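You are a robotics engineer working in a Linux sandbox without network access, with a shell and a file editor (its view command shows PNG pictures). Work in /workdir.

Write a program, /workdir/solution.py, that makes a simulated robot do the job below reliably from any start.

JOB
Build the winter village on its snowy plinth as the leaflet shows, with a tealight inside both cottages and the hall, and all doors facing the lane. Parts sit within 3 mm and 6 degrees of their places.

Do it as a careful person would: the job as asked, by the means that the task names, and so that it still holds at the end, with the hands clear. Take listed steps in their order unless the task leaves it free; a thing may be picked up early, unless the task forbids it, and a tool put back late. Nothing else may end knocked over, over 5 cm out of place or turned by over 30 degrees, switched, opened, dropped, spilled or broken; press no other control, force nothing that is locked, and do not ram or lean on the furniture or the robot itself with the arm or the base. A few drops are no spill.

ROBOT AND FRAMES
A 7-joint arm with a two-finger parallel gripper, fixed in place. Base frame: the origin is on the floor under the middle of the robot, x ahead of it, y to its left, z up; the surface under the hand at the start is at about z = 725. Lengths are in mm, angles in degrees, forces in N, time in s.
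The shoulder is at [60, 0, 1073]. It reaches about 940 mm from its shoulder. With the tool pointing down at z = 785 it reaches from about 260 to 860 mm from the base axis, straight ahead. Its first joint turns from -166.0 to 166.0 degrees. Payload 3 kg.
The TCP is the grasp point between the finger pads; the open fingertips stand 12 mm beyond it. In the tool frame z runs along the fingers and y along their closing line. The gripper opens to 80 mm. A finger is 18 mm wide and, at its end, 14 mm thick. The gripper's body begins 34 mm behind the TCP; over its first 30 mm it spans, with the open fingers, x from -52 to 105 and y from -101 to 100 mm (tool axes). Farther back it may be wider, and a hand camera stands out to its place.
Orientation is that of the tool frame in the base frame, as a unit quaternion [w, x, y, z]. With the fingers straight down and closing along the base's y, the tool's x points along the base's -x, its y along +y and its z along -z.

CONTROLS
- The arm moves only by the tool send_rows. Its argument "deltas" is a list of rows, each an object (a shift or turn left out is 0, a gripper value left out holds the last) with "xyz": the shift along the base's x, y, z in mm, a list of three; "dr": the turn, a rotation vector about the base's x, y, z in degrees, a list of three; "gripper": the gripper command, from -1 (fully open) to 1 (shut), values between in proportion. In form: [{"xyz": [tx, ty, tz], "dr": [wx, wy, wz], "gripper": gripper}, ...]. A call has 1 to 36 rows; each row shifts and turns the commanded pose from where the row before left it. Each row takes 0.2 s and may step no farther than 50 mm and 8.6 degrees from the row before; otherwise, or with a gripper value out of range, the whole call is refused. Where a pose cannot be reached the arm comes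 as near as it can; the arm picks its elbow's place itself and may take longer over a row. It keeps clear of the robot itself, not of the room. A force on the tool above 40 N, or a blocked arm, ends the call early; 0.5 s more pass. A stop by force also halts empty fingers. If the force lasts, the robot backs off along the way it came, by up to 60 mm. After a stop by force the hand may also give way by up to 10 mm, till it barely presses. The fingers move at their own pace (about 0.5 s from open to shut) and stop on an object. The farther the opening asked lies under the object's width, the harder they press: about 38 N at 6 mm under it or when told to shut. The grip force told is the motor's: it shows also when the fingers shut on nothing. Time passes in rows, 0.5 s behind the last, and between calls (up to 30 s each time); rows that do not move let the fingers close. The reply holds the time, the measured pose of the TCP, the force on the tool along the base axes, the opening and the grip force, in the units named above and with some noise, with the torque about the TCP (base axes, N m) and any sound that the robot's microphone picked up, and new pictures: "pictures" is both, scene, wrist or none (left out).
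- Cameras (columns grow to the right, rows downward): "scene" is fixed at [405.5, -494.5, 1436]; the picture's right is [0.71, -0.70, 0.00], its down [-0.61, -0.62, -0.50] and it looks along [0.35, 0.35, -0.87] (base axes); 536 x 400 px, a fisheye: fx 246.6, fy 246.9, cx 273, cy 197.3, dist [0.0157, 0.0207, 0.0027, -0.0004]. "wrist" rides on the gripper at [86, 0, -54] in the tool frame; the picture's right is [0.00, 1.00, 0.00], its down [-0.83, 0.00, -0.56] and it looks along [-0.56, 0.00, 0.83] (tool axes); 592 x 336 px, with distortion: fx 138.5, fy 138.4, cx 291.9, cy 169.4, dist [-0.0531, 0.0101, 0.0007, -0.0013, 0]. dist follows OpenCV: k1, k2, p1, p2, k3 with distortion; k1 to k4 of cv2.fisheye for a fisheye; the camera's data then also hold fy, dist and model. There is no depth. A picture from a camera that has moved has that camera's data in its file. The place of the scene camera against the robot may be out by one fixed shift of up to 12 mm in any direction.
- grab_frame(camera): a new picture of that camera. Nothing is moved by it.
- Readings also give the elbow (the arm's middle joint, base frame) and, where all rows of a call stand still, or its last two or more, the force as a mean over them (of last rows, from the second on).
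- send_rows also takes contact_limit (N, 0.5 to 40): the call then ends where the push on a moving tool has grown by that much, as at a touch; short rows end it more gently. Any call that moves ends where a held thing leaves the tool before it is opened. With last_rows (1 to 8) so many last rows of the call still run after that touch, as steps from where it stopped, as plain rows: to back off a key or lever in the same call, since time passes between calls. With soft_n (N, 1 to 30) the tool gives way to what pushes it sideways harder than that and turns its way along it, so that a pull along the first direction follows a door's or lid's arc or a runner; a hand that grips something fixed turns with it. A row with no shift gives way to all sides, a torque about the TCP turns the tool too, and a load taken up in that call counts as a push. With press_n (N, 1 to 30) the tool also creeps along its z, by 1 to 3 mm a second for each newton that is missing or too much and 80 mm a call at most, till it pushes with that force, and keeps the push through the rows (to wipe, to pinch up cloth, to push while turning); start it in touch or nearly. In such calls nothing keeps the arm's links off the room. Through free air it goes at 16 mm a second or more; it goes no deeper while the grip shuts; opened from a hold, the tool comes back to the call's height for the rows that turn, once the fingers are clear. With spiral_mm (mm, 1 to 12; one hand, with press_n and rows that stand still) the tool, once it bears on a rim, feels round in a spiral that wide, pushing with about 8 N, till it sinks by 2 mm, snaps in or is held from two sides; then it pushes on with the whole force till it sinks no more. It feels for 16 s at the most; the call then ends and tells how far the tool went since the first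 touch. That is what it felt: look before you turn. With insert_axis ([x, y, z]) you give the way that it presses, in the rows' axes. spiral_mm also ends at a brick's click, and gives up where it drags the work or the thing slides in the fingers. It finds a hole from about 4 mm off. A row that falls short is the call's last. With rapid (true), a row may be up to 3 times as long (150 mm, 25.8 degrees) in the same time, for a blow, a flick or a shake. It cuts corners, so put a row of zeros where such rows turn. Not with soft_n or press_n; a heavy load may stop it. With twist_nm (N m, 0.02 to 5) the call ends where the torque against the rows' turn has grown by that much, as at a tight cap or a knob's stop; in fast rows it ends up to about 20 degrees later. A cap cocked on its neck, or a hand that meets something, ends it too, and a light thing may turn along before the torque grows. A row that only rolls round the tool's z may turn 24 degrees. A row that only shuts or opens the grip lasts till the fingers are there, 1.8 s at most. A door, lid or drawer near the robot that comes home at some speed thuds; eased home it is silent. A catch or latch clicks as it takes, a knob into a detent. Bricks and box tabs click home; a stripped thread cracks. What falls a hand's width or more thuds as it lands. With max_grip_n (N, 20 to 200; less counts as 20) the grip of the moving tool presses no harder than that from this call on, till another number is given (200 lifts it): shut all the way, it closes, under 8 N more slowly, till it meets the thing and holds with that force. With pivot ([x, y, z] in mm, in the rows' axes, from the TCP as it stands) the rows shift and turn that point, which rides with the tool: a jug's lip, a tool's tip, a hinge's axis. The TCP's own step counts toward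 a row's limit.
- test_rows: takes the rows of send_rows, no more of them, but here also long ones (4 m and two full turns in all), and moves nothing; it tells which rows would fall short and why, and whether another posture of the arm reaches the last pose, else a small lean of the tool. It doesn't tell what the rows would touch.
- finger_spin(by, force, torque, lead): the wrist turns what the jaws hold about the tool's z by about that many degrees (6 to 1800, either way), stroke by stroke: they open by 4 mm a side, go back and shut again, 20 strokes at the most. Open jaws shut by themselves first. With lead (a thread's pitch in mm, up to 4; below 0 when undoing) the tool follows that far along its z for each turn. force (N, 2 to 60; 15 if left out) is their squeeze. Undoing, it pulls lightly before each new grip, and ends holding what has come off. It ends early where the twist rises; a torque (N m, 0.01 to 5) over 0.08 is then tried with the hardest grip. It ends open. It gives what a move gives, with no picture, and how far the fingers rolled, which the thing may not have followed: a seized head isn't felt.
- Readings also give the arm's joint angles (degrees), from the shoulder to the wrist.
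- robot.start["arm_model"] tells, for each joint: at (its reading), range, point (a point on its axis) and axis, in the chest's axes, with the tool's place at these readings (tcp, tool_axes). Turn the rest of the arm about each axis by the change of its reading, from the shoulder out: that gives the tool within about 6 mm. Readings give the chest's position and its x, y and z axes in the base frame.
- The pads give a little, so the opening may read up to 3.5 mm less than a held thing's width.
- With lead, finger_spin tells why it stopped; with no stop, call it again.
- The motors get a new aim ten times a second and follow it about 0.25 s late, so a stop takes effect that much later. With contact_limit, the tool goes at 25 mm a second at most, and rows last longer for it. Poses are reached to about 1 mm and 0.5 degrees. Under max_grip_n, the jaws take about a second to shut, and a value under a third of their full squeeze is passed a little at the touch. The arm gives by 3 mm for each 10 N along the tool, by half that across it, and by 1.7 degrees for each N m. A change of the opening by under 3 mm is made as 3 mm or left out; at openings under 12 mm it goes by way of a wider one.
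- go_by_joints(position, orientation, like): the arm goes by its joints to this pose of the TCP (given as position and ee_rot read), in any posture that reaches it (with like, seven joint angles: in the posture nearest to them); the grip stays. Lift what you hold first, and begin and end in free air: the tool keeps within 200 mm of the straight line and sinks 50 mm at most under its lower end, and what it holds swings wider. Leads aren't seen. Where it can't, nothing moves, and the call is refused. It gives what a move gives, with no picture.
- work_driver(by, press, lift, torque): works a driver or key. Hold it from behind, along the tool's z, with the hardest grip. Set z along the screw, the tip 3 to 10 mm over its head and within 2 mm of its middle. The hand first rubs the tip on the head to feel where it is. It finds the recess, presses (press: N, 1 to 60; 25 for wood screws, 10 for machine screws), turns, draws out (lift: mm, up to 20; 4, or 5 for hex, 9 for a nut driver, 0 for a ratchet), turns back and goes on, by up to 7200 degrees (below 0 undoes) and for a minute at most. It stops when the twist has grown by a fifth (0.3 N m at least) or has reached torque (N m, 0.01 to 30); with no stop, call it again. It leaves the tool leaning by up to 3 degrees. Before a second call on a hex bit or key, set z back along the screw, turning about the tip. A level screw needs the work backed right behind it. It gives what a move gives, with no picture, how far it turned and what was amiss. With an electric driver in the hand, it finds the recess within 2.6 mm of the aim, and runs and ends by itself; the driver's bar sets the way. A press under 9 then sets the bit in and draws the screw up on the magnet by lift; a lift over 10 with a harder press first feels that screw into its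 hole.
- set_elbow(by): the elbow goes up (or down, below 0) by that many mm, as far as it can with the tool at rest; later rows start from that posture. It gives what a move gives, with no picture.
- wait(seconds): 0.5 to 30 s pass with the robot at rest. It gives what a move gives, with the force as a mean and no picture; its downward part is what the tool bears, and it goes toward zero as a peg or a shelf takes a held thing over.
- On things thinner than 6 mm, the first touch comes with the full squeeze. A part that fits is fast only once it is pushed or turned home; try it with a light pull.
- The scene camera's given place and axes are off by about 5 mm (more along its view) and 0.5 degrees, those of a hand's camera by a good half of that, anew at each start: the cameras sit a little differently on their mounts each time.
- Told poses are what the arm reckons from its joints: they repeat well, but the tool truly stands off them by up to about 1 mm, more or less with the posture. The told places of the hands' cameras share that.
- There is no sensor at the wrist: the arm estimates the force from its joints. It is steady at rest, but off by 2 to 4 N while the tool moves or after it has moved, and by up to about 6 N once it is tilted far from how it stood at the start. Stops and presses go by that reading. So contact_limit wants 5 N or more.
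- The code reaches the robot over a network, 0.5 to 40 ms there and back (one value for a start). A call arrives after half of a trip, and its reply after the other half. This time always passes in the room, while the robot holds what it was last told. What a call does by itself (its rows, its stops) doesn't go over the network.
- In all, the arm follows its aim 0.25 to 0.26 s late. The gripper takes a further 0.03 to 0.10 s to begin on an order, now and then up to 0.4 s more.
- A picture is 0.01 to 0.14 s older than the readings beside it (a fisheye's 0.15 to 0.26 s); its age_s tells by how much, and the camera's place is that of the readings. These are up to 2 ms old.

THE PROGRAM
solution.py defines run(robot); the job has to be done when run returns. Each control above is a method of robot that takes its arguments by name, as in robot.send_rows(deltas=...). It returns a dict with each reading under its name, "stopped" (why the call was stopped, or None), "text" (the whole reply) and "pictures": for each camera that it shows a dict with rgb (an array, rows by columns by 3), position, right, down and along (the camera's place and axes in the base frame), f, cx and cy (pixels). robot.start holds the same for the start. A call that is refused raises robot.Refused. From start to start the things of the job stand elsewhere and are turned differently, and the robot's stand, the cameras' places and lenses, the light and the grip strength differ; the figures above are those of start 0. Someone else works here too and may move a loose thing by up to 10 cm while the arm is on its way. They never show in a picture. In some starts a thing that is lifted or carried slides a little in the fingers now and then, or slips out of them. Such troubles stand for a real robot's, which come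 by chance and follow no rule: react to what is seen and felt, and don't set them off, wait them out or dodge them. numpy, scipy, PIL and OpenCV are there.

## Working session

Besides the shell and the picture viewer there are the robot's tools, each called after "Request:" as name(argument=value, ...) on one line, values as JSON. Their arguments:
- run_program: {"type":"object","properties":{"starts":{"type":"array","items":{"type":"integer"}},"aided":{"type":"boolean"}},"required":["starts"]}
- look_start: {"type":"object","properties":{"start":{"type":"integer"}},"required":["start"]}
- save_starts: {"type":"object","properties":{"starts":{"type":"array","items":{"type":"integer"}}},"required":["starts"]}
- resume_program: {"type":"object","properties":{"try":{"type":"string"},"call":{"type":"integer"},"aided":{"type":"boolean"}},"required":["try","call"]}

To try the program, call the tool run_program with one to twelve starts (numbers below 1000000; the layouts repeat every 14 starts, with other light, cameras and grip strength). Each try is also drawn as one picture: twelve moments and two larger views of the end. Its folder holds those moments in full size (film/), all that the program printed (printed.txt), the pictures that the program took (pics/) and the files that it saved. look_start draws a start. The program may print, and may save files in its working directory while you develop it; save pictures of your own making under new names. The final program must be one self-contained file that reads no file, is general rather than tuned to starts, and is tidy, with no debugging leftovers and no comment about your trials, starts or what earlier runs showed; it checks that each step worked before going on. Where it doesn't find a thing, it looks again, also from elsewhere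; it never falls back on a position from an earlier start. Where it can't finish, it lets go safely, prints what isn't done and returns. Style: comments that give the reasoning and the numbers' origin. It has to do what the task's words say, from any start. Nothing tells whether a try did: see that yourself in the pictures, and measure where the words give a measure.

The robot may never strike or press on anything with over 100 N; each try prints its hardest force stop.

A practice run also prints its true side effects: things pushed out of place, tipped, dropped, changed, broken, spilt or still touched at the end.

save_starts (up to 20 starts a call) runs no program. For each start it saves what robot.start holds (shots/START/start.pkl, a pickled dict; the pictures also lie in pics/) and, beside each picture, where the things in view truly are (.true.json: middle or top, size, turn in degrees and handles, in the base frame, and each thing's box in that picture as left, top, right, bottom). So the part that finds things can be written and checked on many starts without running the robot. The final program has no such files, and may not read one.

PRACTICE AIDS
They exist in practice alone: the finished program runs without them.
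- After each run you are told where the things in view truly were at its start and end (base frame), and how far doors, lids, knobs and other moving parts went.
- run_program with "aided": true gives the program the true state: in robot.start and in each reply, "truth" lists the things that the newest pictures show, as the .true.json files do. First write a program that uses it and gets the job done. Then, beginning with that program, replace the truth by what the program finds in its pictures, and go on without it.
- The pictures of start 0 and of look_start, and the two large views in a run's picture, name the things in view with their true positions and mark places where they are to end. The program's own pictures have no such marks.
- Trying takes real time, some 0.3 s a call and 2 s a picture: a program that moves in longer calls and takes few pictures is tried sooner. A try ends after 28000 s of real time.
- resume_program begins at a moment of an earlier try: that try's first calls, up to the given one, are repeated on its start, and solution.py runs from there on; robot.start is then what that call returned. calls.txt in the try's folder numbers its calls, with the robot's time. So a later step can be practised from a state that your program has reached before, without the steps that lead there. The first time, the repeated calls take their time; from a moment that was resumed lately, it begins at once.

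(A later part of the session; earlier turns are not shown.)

```bash
cd /workdir && cat src/70_scene.py
```

```text
# ---------------------------------------------------------------------------- keeping an eye on

SURE_EDGES = 0.6        # of a part's edges, 0.4 to 0.9 are found where it is, and up to 0.5 where it is not
DOOR_SHOWS = 0.45       # about halfway between a plain wall's sign and a front's
FOUND = 0.55            # a found part makes 0.7 to 1.3; the best of many wrong poses up to 0.5
SWEEP_TURNS = (0, 60, -25)      # of the hand, so that each sweep sees the table from other sides
OVERHEAD = 325.0        # the TCP's height over the table from which it clears the leaflet


class Scene:
    """Keeps track of where everything is, and takes the hand round it."""

    def __init__(self, arm):
        self.arm = arm
        self.table = self.plinth = self.planner = self.hold = None
        self.loose, self.built = [], {}
        self.lost = []          # parts that have left their last known pose
        self.unfound = []       # those, and the ones sought in vain: they may still be about where they were
        self.strayed = set()    # parts that were found again, and may be upside down
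        self.sightings = {}     # for each loose part, views of it since it last moved
        self.sweeps = collections.defaultdict(lambda: iter(SWEEP_TURNS))    # those left for each kind
        self.chance = np.random.default_rng(0)

    @property
    def things(self):
        return [self.plinth, *self.table.leaflet, *self.built.values(), *self.loose]

    def others(self, part):
        return [thing for thing in self.things if thing is not part]

    @property
    def level(self):
        return self.plinth.pose[2, 3]

    @property
    def unknown_height(self):
        """How high a part may stand that is not accounted for."""
        return max([0] + [PLINTH_TOP + 2 * kind.shape.size for kind in self.missing()])

    @property
    def floor(self):
        """Loose parts may be moved, so the empty hand keeps over the tallest of them wherever it stands."""
        return self.level + max(40, self.unknown_height, *(part.shape.high[2] for part in self.loose))

    def seat(self, step):
        if step.on:
            support = self.built[step.on]
            return raised(support.pose, support.shape.high[2] - step.kind.depth)
        return self.plinth.pose @ frame([step.x, step.y, PLINTH_TOP - step.kind.depth])

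    def add(self, part, views=()):
        self.loose.append(part)
        self.sightings[part] = list(views)
        self.unfound = [other for other in self.unfound if other is not part and other.kind in self.missing()]

    def remove(self, part):
        self.loose = [other for other in self.loose if other is not part]
        self.built = {name: other for name, other in self.built.items() if other is not part}
        self.sightings.pop(part, None)

    def stack(self, part):
        """A part and what is built on it, from the top down."""
        above = [self.built[step.name] for step in STEPS if step.name in self.built and self.built.get(step.on) is part]
        return [other for upper in above for other in self.stack(upper)] + [part]

    def lose(self, part):
        """Notes that a part has to be found again, like all that was built on it."""
        for other in self.stack(part):
            self.remove(other)
            self.lost.append(other)
            self.unfound.append(other)

    def hover(self, tool, part):
        """The pose straight over tool in which the hand stands clear above a part and all loose ones."""
        lowest = min(piece.bottom for piece in hand_at(tool, FULL_GAP))
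        return raised(tool, max(max(part.top, self.floor) + HEADROOM + 5 - lowest, 0))

    def travel(self, goal):
        """Takes the hand and what it holds to goal; tells whether there is a way."""
        load = self.hold and self.hold.load(goal)
        floor = self.level + self.unknown_height if load else self.floor
        route = self.planner.route(self.arm.aim, goal, self.arm.gap, self.things + self.unfound, floor, load)
        if route:
            self.arm.follow(route)
            self.arm.move(goal, contact_limit=2 * TOUCH)
        return bool(route)

    def look(self):
        view = self.arm.look()
        for part in self.loose:
            if part.distance_to(view.tool[:3, 3]) < 200:
                self.sightings[part] = self.sightings[part][-19:] + [view]
        return view

    def look_from(self, poses):
        """A list with the view from the first of poses that the hand gets to; empty if there is none."""
        for pose in poses:
            if (self.planner.room(pose, self.arm.gap, self.things + self.unfound) > 0.9
                    and self.planner.reaches(pose, self.things) and self.travel(pose)):
                return [self.look()]
        return []

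    def look_round(self, point, twists=(-125, -40, 40, 125)):
        """Views of a place from several sides, from as near as is safe."""
        kinematics, views = self.arm.kinematics, []
        azimuth, radius = kinematics.azimuth(point), np.linalg.norm((point - kinematics.shoulder)[:2])
        for twist in sorted(twists, key=lambda twist: twist * np.sign(-self.planner.twist(self.arm.aim))):
            # Where the place is out of reach, the hand stays nearer to the middle of the arm's range.
            views += self.look_from(
                tool_frame(carry(frame([*kinematics.shoulder[:2], self.floor], azimuth),
                                 [radius + np.clip(550 - radius, -pull, pull), 0, height]),
                           azimuth + twist + self.planner.untwisted)
                for pull in (0, 50, 100, 170, 250) for height in (40, 80, 120, 160))
        return views

    def rise(self):
        """Takes the hand up to where it is clear of everything."""
        if not self.planner or not self.travel(tool_frame([450, 0, TABLE + OVERHEAD], 0)):
            self.arm.move(raised(self.arm.aim, TABLE + OVERHEAD - self.arm.aim[2, 3]))

    def sweep(self, turn):
        """Views of all that the arm reaches: one pass near the robot, one farther out. turn varies them."""
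        arm, views = self.arm, []
        self.rise()
        stops = [(azimuth, 450, turn - 80) for azimuth in range(85, -66, -30)]
        stops += [(azimuth, 600, turn + 90) for azimuth in range(-45, 96, 28)]
        for azimuth, radius, twist in stops:
            place = carry(frame(arm.kinematics.shoulder, azimuth), [radius, 0, 0])
            pose = tool_frame([*place[:2], TABLE + OVERHEAD], azimuth + twist)
            joints = arm.kinematics.posture(pose)
            if joints is not None and arm.swing(pose, joints):
                views.append(arm.look())
        return views

    def survey(self, turn):
        """Finds the plinth, the mat, the leaflet and the parts, and calibrates the camera on the way."""
        self.planner, self.loose = None, []
        views = self.sweep(turn)
        self.plinth = Thing(PLINTH, find_plinth(views, TABLE))
        if fit(self.plinth, views, [8, 8, 1, 0.01, 0.01, 3], reaches=(5, 4, 3, 2, 1.3, 1.3), calibrate=True) < 0.5:
            raise Setback('the plinth is not to be seen')
        self.table = Table(self.plinth, views, self.arm.kinematics.shoulder)
        self.table.measure(views)
        if self.table.find_leaflet(views) < 0.2:
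            raise Setback('the leaflet is not to be seen')
        self.planner = Planner(self.table, self.arm.kinematics)
        self.take_stock([step.kind for step in STEPS], views)
        # Only close views from several sides and leans tell the camera's place from the plinth's.
        for side, twist, lean in ((-1, 170, 0), (-1, 90, -25), (0, 0, -35), (1, -80, -25), (1, -80, 15)):
            spot = carry(frame(self.plinth.pose[:3, 3], yaw_of(self.table.pose)), [110 * side, 0, 160])
            views += self.look_from([tool_frame(spot, self.arm.kinematics.azimuth(spot) + twist, lean)])
        fit(self.plinth, views, [2, 2, 2, 0.01, 0.01, 1], reaches=(3, 2, 1.3, 1.3, 1.3), calibrate=True)
        self.table.pose[2, 3] = self.level
        self.planner = Planner(self.table, self.arm.kinematics)
        for part in self.loose:
            part.pose[2, 3] = self.level
            self.table.merit(part, views, self.things)
        self.take_stock(self.missing(), views)

    def missing(self):
        """The kinds of the parts that are neither built, nor held, nor known to lie somewhere."""
        known = collections.Counter(thing.kind for thing in self.things + ([self.hold.part] if self.hold else []))
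        return list((collections.Counter(step.kind for step in STEPS) - known).elements())

    def take_stock(self, kinds, views):
        """Seeks parts that stand on the mat."""
        for part in self.table.find_parts(kinds, views, self.things):
            self.add(part, views)

    def showing(self, part, views, share=0.5):
        """Those of the views that show such a share of a part from near enough to judge."""
        return [view for view in views if np.linalg.norm(part.middle - view.pose[:3, 3]) < 300
                and in_sight(view, part, self.things) > share]

    def review(self, views):
        """Counts as lost those parts that the views would show if they were still in their place."""
        for part in [*self.built.values(), *self.loose]:
            others, shown = self.others(part), self.showing(part, views)
            if not shown or part in self.lost:
                continue
            trial = Thing(part.kind, part.pose)
            edges = fit(trial, shown, freedom(part, 3, 4), others, reaches=(4, 3, 2, 1.3))
            # With half of the colour's gain added, a part makes over 0.4 and an empty place under 0.15.
            if (edges < SURE_EDGES
                    and edges + Clues(self.table, shown, part.kind, others).colour_gain(trial.pose) / 2 < 0.27):
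                self.lose(part)
            elif edges > 0.5 and trial.distance_to(part.middle) > 3 and part in self.loose:
                part.pose = trial.pose

    def check_seats(self, views):
        """Counts as lost those built parts that stand askew or on the rim of their seat, 7 mm too high."""
        for part in list(self.built.values()):
            others, shown = self.others(part), self.showing(part, views, 0.3)
            if shown and part not in self.lost:
                trials = [Thing(part.kind, raised(part.pose, height)) for height in (0, 4)]
                best = max(trials, key=lambda trial: fit(trial, shown, [3, 3, 3, 6, 6, 2], others, (5, 4, 3, 2, 1.3)))
                # The pictures put a seated part's corners within 3 mm of their places.
                if np.linalg.norm(best.corners - part.corners, axis=1).max() > 4.5:
                    self.lose(part)

    def seek(self, lost, views, spots):
        """A lost part in the pose that best accounts for the views, and the share of its edges that they show."""
        spots = spots[self.table.inside(spots) > 0]
        spots[:, 2] = self.table.ground(spots)
        clues = Clues(self.table, views, lost.kind, self.things)
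        parts = [Thing(lost.kind, pose) for pose in clues.seek(spots, lost.pose, self.chance)]
        shares = np.array([fit(part, views, [2, 2, 2, 4, 4, 4], self.things) for part in parts])
        best = np.argmax(shares * clues.scores(np.array([part.pose for part in parts])))
        return parts[best], shares[best] + clues.colour_gain(parts[best].pose) / 2

    def settle(self, part, before, views):
        """The pose of the likeliest of a found part's look-alikes, set on its level if it stands."""
        def likelihood(other):
            sign = part.kind.front and door_sign(other, views, self.things) or 0
            return 30 * max(sign - DOOR_SHOWS, 0) + np.trace(other.pose[:3, :3].T @ before.pose[:3, :3])

        part.pose = max(look_alikes(part, upside_down=True), key=likelihood).pose
        if not part.kind.period:
            x, y, _ = part.pose[:3, 2]
            part.pose = frame(part.pose[:3, 3], np.degrees(np.arctan2(y, x)), tilt_of(part.pose))
        levels = [self.level + height for height in (0, WELL_FLOOR, RECESS_FLOOR, PLINTH_TOP)]
        levels += [self.seat(step)[2, 3] for step in STEPS if step.kind is part.kind and step.on in self.built]
        level = min(levels, key=lambda level: abs(level - part.pose[2, 3]))
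        if tilt_of(part.pose) < 5 and abs(level - part.pose[2, 3]) < 2.5:
            part.pose = frame([*part.middle[:2], level], yaw_of(part.pose))
            fit(part, views, upright(part.kind, 2, 3), self.things)
        return part.pose

    def find_near(self, lost):
        """Looks round the place of a lost part; tells whether it was found."""
        self.arm.open(FULL_GAP)
        hint = lost
        for _ in range(3):
            point, views = hint.middle, self.look_round(hint.middle)
            if not views:
                break
            # What fell may have knocked other parts over.
            self.review(views)
            # A part is moved by 100 mm at most, and seldom bounces farther.
            hint, merit = self.seek(hint, views, point + self.chance.normal(0, 70, (6000, 3)))
            seen = sum(in_sight(view, hint, self.things) > 0.5 for view in views)
            if merit > FOUND and seen >= 2 and hint.distance_to(point) < 100:
                lost.pose = self.settle(hint, lost, views)
                self.add(lost, views)
                self.strayed.add(lost)
                return True
            # What shows only at the edge of the views is looked at from nearer.
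            if merit < FOUND / 2 or hint.distance_to(point) < 40:
                break
        return False

    def search(self):
        """Seeks the lost parts round where they were, the largest first."""
        while self.lost:
            lost = max(self.lost, key=lambda part: part.shape.size)
            self.find_near(lost)
            self.lost.remove(lost)

    def search_table(self, lost):
        """Seeks a part round a place and then on the whole table, each time from other sides."""
        turn = next(self.sweeps[lost.kind], None)
        if turn is None:
            return False
        if self.find_near(lost):
            return True
        spots = grid(self.table.pose, *self.table.size, 6).reshape(-1, 3)
        return self.find_near(self.seek(lost, self.sweep(turn), spots)[0])

    def facing(self, part, walls):
        """Poses of the tool, not taken yet, with a free view of the front of one of a part's look-alikes."""
        for aside, (back, lean), wall in itertools.product((0, 35, -35), ((50, 0), (0, 0), (-40, 25)), walls):
            tool = (frame([*part.middle[:2], part.top], yaw_of(wall.pose) + aside)
                    @ tool_frame([0, part.shape.low[1] - back, 50], 90, lean))
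            hidden = any(other.hides(front_spots(wall), carry(tool, CAMERA_PLACE), 3).any()
                         for other in self.others(part))
            if not hidden and all(np.abs(step_between(tool, view.tool)).max() > 5 for view in self.sightings[part]):
                yield tool

    def find_door(self, part):
        """Turns the pose of a part that stands to where its door is; tells whether it saw enough for that."""
        poses = look_alikes(part, upside_down=part in self.strayed)
        for _ in range(7):
            signs = {pose: door_sign(pose, self.sightings[part], self.others(part)) for pose in poses}
            least = max(DOOR_SHOWS, *((sign or 0) - 0.3 for sign in signs.values()))
            doors = [pose for pose in poses if (signs[pose] or 0) > least]
            unseen = [pose for pose in poses if signs[pose] is None]
            if len(doors) == 1:
                break
            views = self.look_from(self.facing(part, doors or unseen))
            if not views:
                # Where only one wall cannot be looked at, the door has to be there.
                doors = doors or unseen
                break
            self.review(views)
            if self.lost:
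                raise Setback('parts have been moved')
        if len(doors) == 1:
            part.pose = doors[0].pose
        return len(doors) == 1

    def register(self, views, others=()):
        """The correction that takes the built things to where views have them, as the arm stands now."""
        seen = Thing(PLINTH, self.plinth.pose)
        edges = fit(seen, views, [2, 2, 0.8, 0.1, 0.1, 0.4], [*self.others(self.plinth), *others], (4, 2.5, 1.5, 1.3))
        if edges < 0.3:
            self.find_plinth_again(views)
            raise Setback('the plinth was not where it had been')
        # The arm's and the camera's errors account for up to 2 mm. More means that the plinth has been pushed.
        if np.linalg.norm((seen.corners - self.plinth.corners)[:, :2], axis=1).max() > 2.5:
            self.move_village(frame([*seen.pose[:2, 3], self.level], yaw_of(seen.pose)))
        return seen.pose @ invert(self.plinth.pose)

    def find_plinth_again(self, views):
        """Seeks the plinth from higher up."""
        for _ in range(2):
            self.arm.send(self.arm.rows_along([raised(self.arm.aim, 60)]))
            views = views + [self.arm.look()]
        pose = find_plinth(views, self.level)
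        # Houses hide the recesses that tell its front from its back, and nobody turns it round.
        turn = 180 * (abs(wrap(yaw_of(pose) - yaw_of(self.plinth.pose))) > 90)
        trials = [Thing(PLINTH, start) for start in (self.plinth.pose, pose @ frame(yaw=turn))]
        shares = [fit(trial, views, upright(PLINTH, 8, 3), reaches=(5, 4, 3, 2, 1.3)) for trial in trials]
        if max(shares) > 0.25:
            self.move_village(trials[np.argmax(shares)].pose)

    def move_village(self, pose):
        """Notes a new pose of the plinth, which has taken along what is built on it."""
        shift = pose @ invert(self.plinth.pose)
        for thing in (self.plinth, *self.built.values()):
            thing.pose = shift @ thing.pose
```

```bash
cd /workdir && cat src/80_job.py
```

```text
# ------------------------------------------------------------------------------------- the job

GOES = 14               # at each step; standing a fallen part up may take three of them
ELBOW_ROOM = 160.0      # things farther off than this are not in the hand's way
SEATED = 2.0            # a part that stops higher than this over its seat stands on the rim


class Builder:
    """Takes the leaflet's steps one by one, and puts right what goes wrong."""

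    def __init__(self, robot):
        self.arm = Arm(robot)
        self.scene = Scene(self.arm)
        self.failed = []        # poses of the tool in which a grip came to nothing
        self.buried = None      # a part for whose sake others are being taken away

    def withdraw(self, part, gap):
        """Opens the fingers and takes the hand off a part, up to where it is clear of all loose ones."""
        self.arm.open(gap)
        out = entry_to(self.arm.aim, part)
        self.arm.send(self.arm.rows_along([out, out, self.scene.hover(out, part)], pace=30))

    def aim_at(self, part, plan, **margins):
        """The tool's pose for a grip, lifted a little if the part has turned out to lie lower than planned."""
        for lift in range(4):
            tool = raised(part.pose @ plan.grip, lift)
            if self.scene.planner.room(tool, self.arm.gap, self.scene.others(part), **margins):
                return tool
        raise Setback('the hand has less room than it seemed')

    def pick(self, part, plan):
        arm, scene = self.arm, self.scene
        if not scene.travel(scene.hover(entry_to(part.pose @ plan.grip, part), part)):
            self.failed.append(part.pose @ plan.grip)
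            raise Setback('there is no way to it')
        arm.open(opening(plan.width))
        above = scene.look()
        scene.review([above])
        if scene.lost:
            raise Setback('parts have been moved')
        # One view tells the place of a part that stands on the mat; a fallen one needs those before it too.
        views = [above] if stands(part) else scene.sightings[part][-5:]
        fit(part, views, freedom(part, 3, 3), scene.things)
        tool = self.aim_at(part, plan)
        entry = entry_to(tool, part)
        try:
            # Fast through what the look has shown to be free, then by feel.
            arm.move(scene.hover(entry, part), raised(entry, max(part.top + 27 - entry[2, 3], 0)))
            arm.move(raised(entry, arm.aim[2, 3] - entry[2, 3]), entry, tool, contact_limit=TOUCH)
            beside = arm.look()
            edges = fit(Thing(part.kind, part.pose), [beside], freedom(part, 1.5, 2), scene.others(part))
            if edges < 0.25 and in_sight(beside, part, scene.things) > 0.15:
                raise Setback('it is not between the fingers')
            # The two heights together tell the part's distance from its offset.
            fit(part, views + [beside], np.maximum(freedom(part, 2, 2), (0, 0, 0.7, 0, 0, 0)), scene.things)
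            # The hand is there already, so half of the usual margin will do.
            arm.move(self.aim_at(part, plan, margins=(0.7, 2)), pace=5)
            arm.shut(plan.width)
        except Setback:
            self.failed.append(tool)
            self.withdraw(part, opening(plan.width))
            scene.lose(part)
            raise
        # The pads have centred the part between them and turned it to lie along them.
        pose = invert(plan.grip)
        pose[[0, 2], 3] = (invert(arm.pose) @ part.pose)[[0, 2], 3]
        part.pose = arm.pose @ pose
        scene.remove(part)
        scene.hold = Hold(part, arm.look(), plan.width)

    def bring(self, pose, height):
        """Carries the held part to so high over a pose, and looks how it sits in the fingers there."""
        if not self.scene.travel(raised(pose @ invert(self.scene.hold.pose), height + self.scene.hold.part.kind.sag)):
            raise Setback('there is no way to carry it')
        view = self.arm.look()
        self.scene.hold.follow(view)
        return view

    def set_down(self, pose):
        """Puts the held part on the mat."""
        scene, hold = self.scene, self.scene.hold
        self.bring(pose, scene.level - Thing(hold.shape, pose).bottom + HEADROOM + 5)
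        self.arm.lower(raised(pose @ invert(hold.pose), -8))
        scene.hold, hold.part.pose = None, pose
        self.withdraw(hold.part, opening(hold.width))
        scene.add(hold.part)
        # What was let go of at a slant has yet to be seen at rest.
        if stands(hold.part) and hold.is_known:
            scene.review([scene.look()])
        else:
            scene.lose(hold.part)

    def set_aside(self, part, choices, suits=lambda pose: True):
        """Takes a part by one of the grips in choices to a free spot, in a pose that suits; tells whether it could."""
        plan = self.scene.planner.plan_aside(part, choices, self.scene.things, self.failed, suits)
        if plan:
            self.pick(part, plan)
            self.set_down(plan.turn)
        return bool(plan)

    def push(self, part):
        """Pushes a fallen part into the open, where it may come to lie better; tells whether it could."""
        arm, scene = self.arm, self.scene
        poses = not stands(part) and scene.planner.plan_push(part, scene.things)
        if not poses or not scene.travel(scene.hover(poses[0], part)):
            return False
        arm.open(0)
        scene.lose(part)
        if arm.send(arm.rows_along(poses[:1]), contact_limit=TOUCH):
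            arm.lower(poses[1])
        back = nudge(arm.aim, 3 * unit(poses[0][:3, 3] - poses[1][:3, 3]))
        arm.move(back, back, scene.hover(back, part), pace=20)
        return True

    def insert(self, step, turn):
        """Lowers the held part into its seat; tells whether it went home."""
        arm, scene, hold = self.arm, self.scene, self.scene.hold

        def aim(view):
            correction = scene.register([view], [hold.part])
            return correction @ scene.seat(step) @ turn @ invert(hold.pose)

        goal = scene.seat(step) @ turn
        # Walls have to come down over their tealight's flame.
        clear = max([step.kind.depth] + [thing.top - goal[2, 3] for thing in scene.built.values() if not step.on
                                         and thing.kind is TEALIGHT and thing.distance_to(goal[:3, 3]) < 5])
        tool = aim(self.bring(goal, clear + HEADROOM))
        arm.move(raised(tool, clear + 8), pace=10)
        arm.move(raised(tool, step.kind.depth + 3), contact_limit=TOUCH)
        view = arm.look()
        hold.follow(view)
        tool = aim(view)
        arm.move(raised(tool, step.kind.depth + 3), pace=3)
        arm.lower(raised(tool, -4))
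        if arm.pose[2, 3] - tool[2, 3] > step.kind.depth + SEATED:
            raise Setback('something is in the way of its seat')
        # A part that only grazes the rim slips in under a push. Feeling round may drag the plinth, so it comes last.
        for feeling in ({}, {'spiral_mm': 3}):
            if arm.pose[2, 3] - tool[2, 3] > SEATED:
                arm.send([{}] * 8, press_n=10, insert_axis=[0, 0, -1], **feeling)
        return arm.pose[2, 3] - tool[2, 3] <= SEATED

    def place(self, step, turn):
        scene, hold = self.scene, self.scene.hold
        if not (self.insert(step, turn) or self.insert(step, turn)):
            raise Setback('it does not go into its seat')
        part, scene.hold = hold.part, None
        part.pose = scene.seat(step) @ turn
        scene.built[step.name] = part
        self.withdraw(part, release(hold.width))
        view = scene.look()
        correction = scene.register([view])
        scene.review([view])
        if part in scene.lost:
            raise Setback('it did not stay in its seat')
        # Where it has come to stand within its play matters for what goes on top.
        seen = Thing(part.kind, correction @ part.pose)
        fit(seen, [view], upright(part.kind, 1, 1), scene.others(part))
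        part.pose = invert(correction) @ seen.pose

    def shift(self, part, suits=lambda pose: True):
        """Stands a part up or puts it elsewhere, or else takes one thing out of the hand's way to it.

        That may be a built part: the fingers are too short to reach down beside a house.
        """
        scene = self.scene
        righting, shifting = righting_grips(part, scene.table), shifting_grips(part, scene.table)
        if self.set_aside(part, righting) or self.set_aside(part, shifting, suits):
            self.buried = None
            return True
        for blocker in scene.planner.blockers(part, righting + shifting, scene.things):
            top, self.buried = scene.stack(blocker)[0], part
            if self.set_aside(top, shifting_grips(top, scene.table),
                              lambda pose: part.distance_to(pose[:3, 3]) > ELBOW_ROOM):
                return True
        self.buried = None
        return self.push(part)

    def make_way(self, step, part):
        """Where no grip serves for a step: moves the part, or else a loose one that is near it or its seat."""
        scene, seat = self.scene, self.scene.seat(step)

        def suits(pose):
            moved = Thing(part.kind, pose)
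            if tilt_of(pose) > FALLEN:
                return scene.planner.plan_aside(moved, righting_grips(moved, scene.table), scene.others(part))
            return scene.planner.plan(moved, seat, scene.others(part))

        def distance(pose):
            return min(part.distance_to(pose[:3, 3]), np.linalg.norm(pose[:2, 3] - seat[:2, 3]))

        near = sorted((other for other in scene.loose if other is not part and distance(other.pose) < ELBOW_ROOM),
                      key=lambda other: distance(other.pose))
        if not (self.shift(part, suits) or any(self.shift(other, lambda pose: distance(pose) > ELBOW_ROOM)
                                               for other in near)):
            scene.lose(part)
            raise Setback('the hand has no room or reach to take it')

    def go_at(self, step):
        """Takes a step, or else does one thing that it waits for."""
        scene, seat = self.scene, self.scene.seat(step)
        # A part that lies on the plinth or has fallen is used before it gets in the way.
        parts = [part for part in scene.loose if part.kind is step.kind]
        parts = sorted((part for part in parts if not stands(part) or part.bottom > scene.level + 5),
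                       key=lambda part: part.distance_to(seat[:3, 3]))[:1] or parts
        in_seat = [other for other in scene.loose if other not in parts and other.gap_to(Thing(step.kind, seat), 3) < 3]
        if in_seat:
            if not self.shift(in_seat[0]):
                scene.lose(in_seat[0])
                raise Setback(f'the {in_seat[0].kind.name} lies in its seat')
        elif not parts:
            if not scene.search_table(Thing(step.kind, seat)):
                raise Setback('it is not to be seen')
        elif step.kind.front and not FALLEN < tilt_of(parts[0].pose) < 180 - FALLEN and not scene.find_door(parts[0]):
            self.make_way(step, parts[0])
        elif sits_in(parts[0], seat):
            scene.remove(parts[0])
            scene.built[step.name] = parts[0]
        elif plans := [(plan, part) for part in parts if tilt_of(part.pose) <= FALLEN
                       and (plan := scene.planner.plan(part, seat, scene.things, self.failed))]:
            plan, part = max(plans, key=lambda entry: entry[0].merit)
            self.pick(part, plan)
            self.place(step, plan.turn)
        else:
            self.make_way(step, parts[0])

    def free_hand(self):
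        """After a setback: puts down what is still held, so that it can be taken afresh."""
        arm, scene, hold = self.arm, self.scene, self.scene.hold
        if hold and arm.grasp:
            hold.doubt()
            part = Thing(hold.part.kind, arm.aim @ hold.pose)
            rest = frame() if tilt_of(part.pose) < FALLEN else on_the_mat(part.kind, part.pose)
            grip = Grip(0, hold.width, [invert(hold.pose)], rest)
            for pose in itertools.islice(scene.planner.rests(part.kind, grip, arm.aim, scene.things), 3):
                with contextlib.suppress(Setback):
                    if arm.grasp:
                        self.set_down(pose)
        if scene.hold:
            hold.part.pose, scene.hold = arm.pose @ hold.pose, None
            scene.lose(hold.part)
            if arm.grasp:
                # With no way to a free spot, it is at least not dropped.
                arm.grasp = None
                arm.lower(raised(arm.aim, scene.level - hold.part.bottom))
            self.withdraw(hold.part, opening(hold.width))

    def inspect(self):
        """Looks the village over from both ends; tells whether all that was built is still in its place."""
        scene = self.scene
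        self.arm.open(FULL_GAP)
        ends = carry(scene.plinth.pose, [(-130, -20, 0), (130, -20, 0)])
        views = [view for end in ends for view in scene.look_round(end, (-110, 0, 110))]
        scene.register(views)
        scene.review(views)
        scene.check_seats(views)
        return not scene.lost

    def build(self):
        """Returns what is not done, each with the reason."""
        scene, goes, reasons = self.scene, collections.Counter(), {}
        for turn in SWEEP_TURNS:
            try:
                scene.survey(turn)
                break
            except Setback as setback:
                reasons = {step.name: str(setback) for step in STEPS}
        else:
            return reasons
        while goes[None] < GOES:
            task = None
            try:
                self.free_hand()
                scene.search()
                due = [step for step in STEPS if step.name not in scene.built and goes[step.name] < GOES
                       and (step.on is None or step.on in scene.built)]
                if self.buried in scene.loose and goes[self.buried] < GOES:
                    task = self.buried
                    self.shift(task)
                elif due:
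                    task = due[0].name
                    self.go_at(due[0])
                elif self.inspect():
                    break
            except Setback as setback:
                reasons[task] = str(setback)
            scene.planner.whim = 0.06 * goes[task] * (task not in scene.built)
            goes[task] += 1
        with contextlib.suppress(Setback):
            self.free_hand()
            scene.rise()
        return {step.name: reasons.get(step.name, reasons.get(None, 'what it stands on is missing'))
                for step in STEPS if step.name not in scene.built}


def sits_in(part, seat):
    """Whether a part is in its seat as closely as pictures can tell."""
    step, period = step_between(seat, part.pose), 360 if part.kind.front else part.kind.period
    return np.linalg.norm(step[:3]) < 2.5 and tilt_of(part.pose) < 4 and (
        not period or abs((step[5] + period / 2) % period - period / 2) < 4)


def run(robot):
    undone = Builder(robot).build()
    for name, reason in undone.items():
        print(f'Not done: {name} ({reason}).')
```

```bash
cd /workdir && cat src/45_seek.py && cat t52.py && cat t42.py && cat t40.py
```

```text
# ------------------------------------------------------------------- seeking a part in any pose

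EDGE_WORTH = 6.0        # a millimetre of edge that is found counts like so many mm^2 of colour
CHANCE_EDGE = 0.25      # how well an edge that is not there fits by chance
# The rounds of a search: the size of its steps, the blur of the edges in pixels, and how many poses are kept.
NARROWING = ((6, 2, 30), (5, 2, 30), (4, 2, 24), (3, 1, 20), (3, 1, 16), (2, 1, 12), (2, 1, 10), (1.5, 1, 8),
             (1, 0, 8), (1, 0, 6), (0.6, 0, 6))
PAINTS = ['mat', 'white', 'wood', 'black', None, *HUES]


def shade_of(table, view, paint):
    """How well each pixel has a paint. White in the shade is as grey as the mat; None is any paint."""
    if paint == 'white':
        return np.maximum(table.colour(view, 'white'), table.colour(view, 'mat') / 2)
    if paint == 'wood':
        return np.max([table.colour(view, name) for name in ('cream', 'brown')], axis=0)
    return table.colour(view, paint) if paint else np.full(view.free.shape, 0.5, np.float32)


def expect(table, view, known):
    """For each pixel: how far off the known things are, how well it has their paint, and whether they show an edge."""
    eye, rays = view.pose[:3, 3], view.camera.all_rays @ view.pose[:3, :3].T
    depths = (eye[2] - table.pose[2, 3]) / np.maximum(-rays[:, 2], 1e-3)
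    # The table's wooden rim shows round the mat, whose edges are known to about 10 mm.
    border = np.digitize(table.inside(eye + depths[:, None] * rays), (-35, 10))
    paints = np.array([PAINTS.index(paint) for paint in (None, 'wood', 'mat')])[border]
    for thing in known:
        sight, back = thing.middle - eye, invert(thing.pose)
        near = np.flatnonzero((np.linalg.norm(np.cross(rays, sight), axis=1) < thing.shape.size)
                              & (rays @ sight > -thing.shape.size))
        line = carry(back, eye), rays[near] @ back[:3, :3].T
        for solid in thing.shape.solids:
            enter, leave = solid.span(*line)
            for hollow in thing.shape.hollows:
                first, last = hollow.span(*line)
                enter = np.where((first <= enter) & (enter < last), last, enter)
            hit = (enter < leave) & (enter < depths[near])
            depths[near[hit]], paints[near[hit]] = enter[hit], PAINTS.index(solid.colour)
    shape, lines = view.free.shape, np.zeros_like(view.free)
    ground = carry(invert(table.plinth.pose), eye + depths[:, None] * rays).reshape(*shape, 3)
    depths, paints = depths.reshape(shape), paints.reshape(shape)
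    for outline, paint in [(rim, 'wood') for rim in RECESSES] + [(lane, 'white') for lane in LANES]:
        patch = np.zeros_like(lines)
        view.paint(patch, 0, carry(table.plinth.pose, outline), 1)
        patch = (patch > 0) & (np.abs(ground[..., 2] - RECESS_FLOOR) < 8)
        paints[patch], lines[patch] = PAINTS.index(paint), 1
        depths[patch] += 15
    for thing in known:
        edges = carry(thing.pose, edges_in(view, thing, known)[:, :3])
        for pixel in view.project(edges):
            cv2.circle(lines, tuple(pixel.round().astype(int)), 1, 1, -1)
    # The doors and windows of known parts are edges too.
    lines[paints > PAINTS.index('white')] = 1
    usual = sum(shade_of(table, view, paint) * (paints == index) for index, paint in enumerate(PAINTS))
    return depths, usual, cv2.dilate(lines, np.ones((3, 3))) > 0


class Clues:
    """The colours and edges in some views that the known things do not account for, weighed for a kind of part."""

    def __init__(self, table, views, kind, known):
        self.views, self.kind = views, kind
        solids, paints = kind.shape.solids, [None, *kind.colours]
        self.spacing = np.sqrt(sum(solid.hull.area for solid in solids) / 300)
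        skins = [solid.skin(self.spacing) for solid in solids]
        skin = np.vstack([np.c_[rows, np.full(len(rows), paints.index(solid.colour))]
                          for rows, solid in zip(skins, solids)])
        self.skin = skin[kind.shape.distance(skin[:, :3] + skin[:, 3:6]) > 0]
        edges = kind.shape.edges[kind.shape.distance(kind.shape.edges[:, :3]) > -0.1]
        self.stride = len(edges) // 400 + 1
        self.edges = edges[::self.stride]
        self.maps = []
        for view in views:
            depths, usual, lines = expect(table, view, known)
            gains = np.stack([shade_of(table, view, paint) - usual for paint in paints], -1)
            crests = {blur: np.where(lines[..., None], np.float32([CHANCE_EDGE, 0, CHANCE_EDGE]),
                                     cv2.GaussianBlur(view.crests(blur), (0, 0), 0.4 + blur / 2)) for blur in (0, 1, 2)}
            self.maps.append((depths * view.free, gains, crests))

    def terms(self, poses, blur=0):
        """For each pose, summed over the views: colour gained, area shown, area hidden and edge gained."""
        sums = np.zeros((4, len(poses)))
        for view, (depths, gains, crests) in zip(self.views, self.maps):
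            into = (invert(view.pose) @ poses).astype(np.float32)
            eyes = invert(into)[:, :3, 3]

            def facing(rows, column):
                normals = rows[:, column:column + 3]
                return (eyes @ normals.T - (rows[:, :3] * normals).sum(axis=1)) / np.linalg.norm(eyes, axis=1)[:, None]

            def look_up(which, points):
                points = np.einsum('nij,nj->ni', into[which, :3, :3], points.astype(np.float32)) + into[which, :3, 3]
                pixels = view.camera.project(points)
                column, row = (pixels + 0.5).astype(int).clip(0, np.array(depths.shape[::-1]) - 1).T
                return pixels, (row, column), depths[row, column] - np.linalg.norm(points, axis=1)

            slant = facing(self.skin, 3)
            which, spot = np.nonzero(slant > 0)
            _, at, before = look_up(which, self.skin[spot, :3])
            area, shown = slant[which, spot] * self.spacing ** 2, before > -4
            gained, hidden = gains[(*at, self.skin[spot, 6].astype(int))] * shown, ~shown & (depths[at] > 0)
            for row, values in enumerate((gained, shown, hidden)):
                sums[row] += np.bincount(which, area * values, len(poses))
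            left, right = facing(self.edges, 6), facing(self.edges, 9)
            sharp = (self.edges[:, 6:9] * self.edges[:, 9:]).sum(axis=1) < 0.85
            which, spot = np.nonzero((left * right < 0) | (sharp & (left > 0) & (not self.kind.shape.dark)))
            pixels, at, before = look_up(which, self.edges[spot, :3])
            x, y = unit(look_up(which, self.edges[spot, :3] + self.edges[spot, 3:6])[0] - pixels).T
            found = (crests[blur][at] * np.c_[y * y, -2 * x * y, x * x]).sum(axis=1)
            length = self.stride * self.kind.shape.spacing * (before > -4)
            sums[3] += np.bincount(which, length * (found - CHANCE_EDGE), len(poses))
        return sums

    def scores(self, poses, blur=0):
        """How much of the clues each pose accounts for. What it would hide behind other things counts against it."""
        batches = np.array_split(poses, len(poses) // 1000 + 1)
        colour, _, hidden, edge = np.hstack([self.terms(batch, blur) for batch in batches])
        return colour - 0.2 * hidden + EDGE_WORTH * edge

    def colour_gain(self, pose):
        """From -1 where the pose shows just what is known, to 1 where it shows the part's colours."""
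        colour, area, *_ = self.terms(pose[None])[:, 0]
        return colour / max(area, 1)

    def lying_at(self, spots, chance):
        """Random poses in which the part lies on a face of its hull, with its middle over spots."""
        shape = self.kind.shape
        normals = Solid(shape.corners).skin(4)[:, 3:]
        downs = np.where(chance.random((len(spots), 1)) < 0.2, (0, 0, -1), chance.choice(normals, len(spots)))
        poses = np.tile(np.eye(4), (len(spots), 1, 1))
        angles = np.c_[chance.uniform(0, 2 * np.pi, len(spots)), np.arccos(-downs[:, 2].clip(-1, 1)),
                       -np.arctan2(downs[:, 1], downs[:, 0])]
        poses[:, :3, :3] = Rotation.from_euler('ZYZ', angles).as_matrix()
        poses[:, :2, 3] = spots[:, :2] - (poses[:, :3, :3] @ shape.middle)[:, :2]
        poses[:, 2, 3] = spots[:, 2] - (poses[:, 2, :3] @ shape.corners.T).min(axis=1)
        return poses

    def distinct(self, poses, scores, count):
        """The best of the poses that differ from all better ones by more than the part's symmetry."""
        order, chosen = np.argsort(-scores)[:30 * count], []
        middles = carry_all(poses, self.kind.shape.middle[None])[:, 0]
        for index in order:
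            same = np.linalg.norm(middles[chosen] - middles[index], axis=1) < 12
            same &= poses[chosen, :3, 2] @ poses[index, :3, 2] > 0.9
            if self.kind.period:
                along = np.abs(poses[chosen, :3, 0] @ poses[index, :3, 0])
                same &= (along > 0.9) | ((along < 0.43) & (self.kind.period == 90))
            if not same.any() and len(chosen) < count:
                chosen.append(index)
        return poses[chosen]

    def seek(self, spots, guess, chance):
        """The likeliest poses, the best first: many are tried over spots, and the better ones are varied ever less."""
        centre = frame(self.kind.shape.middle)
        poses = self.lying_at(spots, chance)
        best = np.argsort(-self.scores(poses, 2))[:60]
        nearby = np.repeat(spots[best], 60, axis=0)
        poses = np.r_[poses[best], self.lying_at(nearby + chance.normal(0, (8, 8, 0), nearby.shape), chance)]
        poses = np.r_[self.distinct(poses, self.scores(poses, 2), 30), [guess]]
        for size, blur, count in NARROWING:
            steps = chance.normal(0, size, (60, 6)) * (1, 1, 0.6, 2.5, 2.5, 2.5)
            # Most parts lie flat, so many steps keep to the level. The first step is none.
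            steps[:24, 2:5] = steps[0] = 0
            varied = np.array([nudge(pose @ centre, steps) for pose in poses]) @ invert(centre)
            scores = self.scores(varied.reshape(-1, 4, 4), blur).reshape(len(poses), -1)
            poses = self.distinct(varied[np.arange(len(poses)), scores.argmax(axis=1)], scores.max(axis=1), count)
        return poses
exec(open('t40.py').read())
st,L,cam=log_some('030_start54',1090)
for end in (1037,1068):
    I=[i for i in range(1023,end+1) if L[i][2]['pictures']][-4:]
    V=[View(cam,L[i][2]) for i in I]; T=things_at(L,I[-1]); tb=table_of(L[I[-1]][1]['state'],T)
    sc=Scene(None); sc.table=tb; sc.plinth=T[0]; sc.loose=T[2:]
    lost=Thing(FENCE,L[I[-1]][1]['state']['lost'][0][1])
    h,m=sc.seek(lost,V,lost.middle+sc.chance.normal(0,70,(6000,3))); print(I,h.middle,m,tilt_of(h.pose),[round(in_sight(v,h,T),2) for v in V])
    C=Clues(tb,V,FENCE,T); t=Thing(FENCE,lost.pose); e=fit(t,V,[2,2,2,4,4,4],T); e2=fit(h,V,[2,2,2,4,4,4],T)
    print(' true',round(e,2),C.terms(np.array([lost.pose,t.pose])).T.round().tolist(),C.scores(np.array([lost.pose,t.pose])),' found',round(e2,2),C.terms(h.pose[None]).T.round().tolist(),C.scores(h.pose[None]),'depth',h.depth_in(T[0]))
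exec(open('t40.py').read())
R=collections.defaultdict(lambda:collections.defaultdict(list))
for run in A2[1:]:
    last=collections.deque(maxlen=6)
    for i,(n,k,r),cam in stream(run):
        if r['pictures']: last.append((i,k,r))
    V=[View(cam,r) for i,k,r in last]; T=[Thing(KINDS[n],p) for n,p in last[-1][1]['state']['things']]
    for t in T[2:]:
        O=[o for o in T if o is not t]
        S=[v for v in V if np.linalg.norm(t.middle-v.pose[:3,3])<300 and in_sight(v,t,O)>.3]
        if not S: continue
        w=t.shape.solids[-1].corners if 'roof' in t.kind.name else t.shape.corners[t.shape.corners[:,2]<.1]
        wx,wy=np.ptp(w[:,0]),np.ptp(w[:,1])
        for name,off in (('ok',np.eye(4)),('up',frame([0,0,7])),('tx',frame([0,0,3.5],pitch=np.degrees(7/wx))),('ty',frame(yaw=90)@frame([0,0,3.5],pitch=np.degrees(7/wy))@frame(yaw=-90))):
            b=Thing(t.kind,t.pose@invert(off)); res=[]
            for z in (0,4):
                tr=Thing(t.kind,raised(b.pose,z)); e=fit(tr,S,[3,3,3,6,6,2],O,reaches=(5,4,3,2,1.3)); res.append((e,np.linalg.norm(tr.corners-b.corners,axis=1).max()))
            R[t.kind.name][name].append(f'{max(res)[1]:.1f}')
for k,v in R.items():
    print(k,' || '.join(n+' '+' '.join(x) for n,x in v.items()))
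exec(open('t36.py').read().split("if __name__=='__main__':\n  for kind")[0])
def scene_at(run,call):
    st,L,cam=log_some(run,call)
    i=max(j for j in range(1,len(L)) if L[j][1]['state'])
    T=things_at(L,i); table=table_of(L,i,T) if 'table_of' in globals() else None
    return st,L,cam,T,table,i
def world(run,call,after=True):
    """things as known at the first picture at/after call"""
    st=pickle.load(open(glob.glob(f'/workdir/runs/{run}')[0]+'/log.pkl','rb'))
    for i,(n,k,r),cam in stream(run):
        if i>=call and k['state']:
            s=k['state']; T=[Thing(KINDS[n_],p) for n_,p in s['things']]; tb=table_of(s,T)
            return T,Planner(tb,Kinematics(st)),[Thing(KINDS[n_],p) for n_,p in s['lost']]
def show(g,part): return f'[m{g.merit:.2f} w{g.width} pick{lean(part.pose@g.poses[0])} set{lean(g.rest@g.poses[0])} t{tilt_of(g.rest):.0f} z{(part.pose@g.poses[0])[2,3]-725:.0f}]'
```

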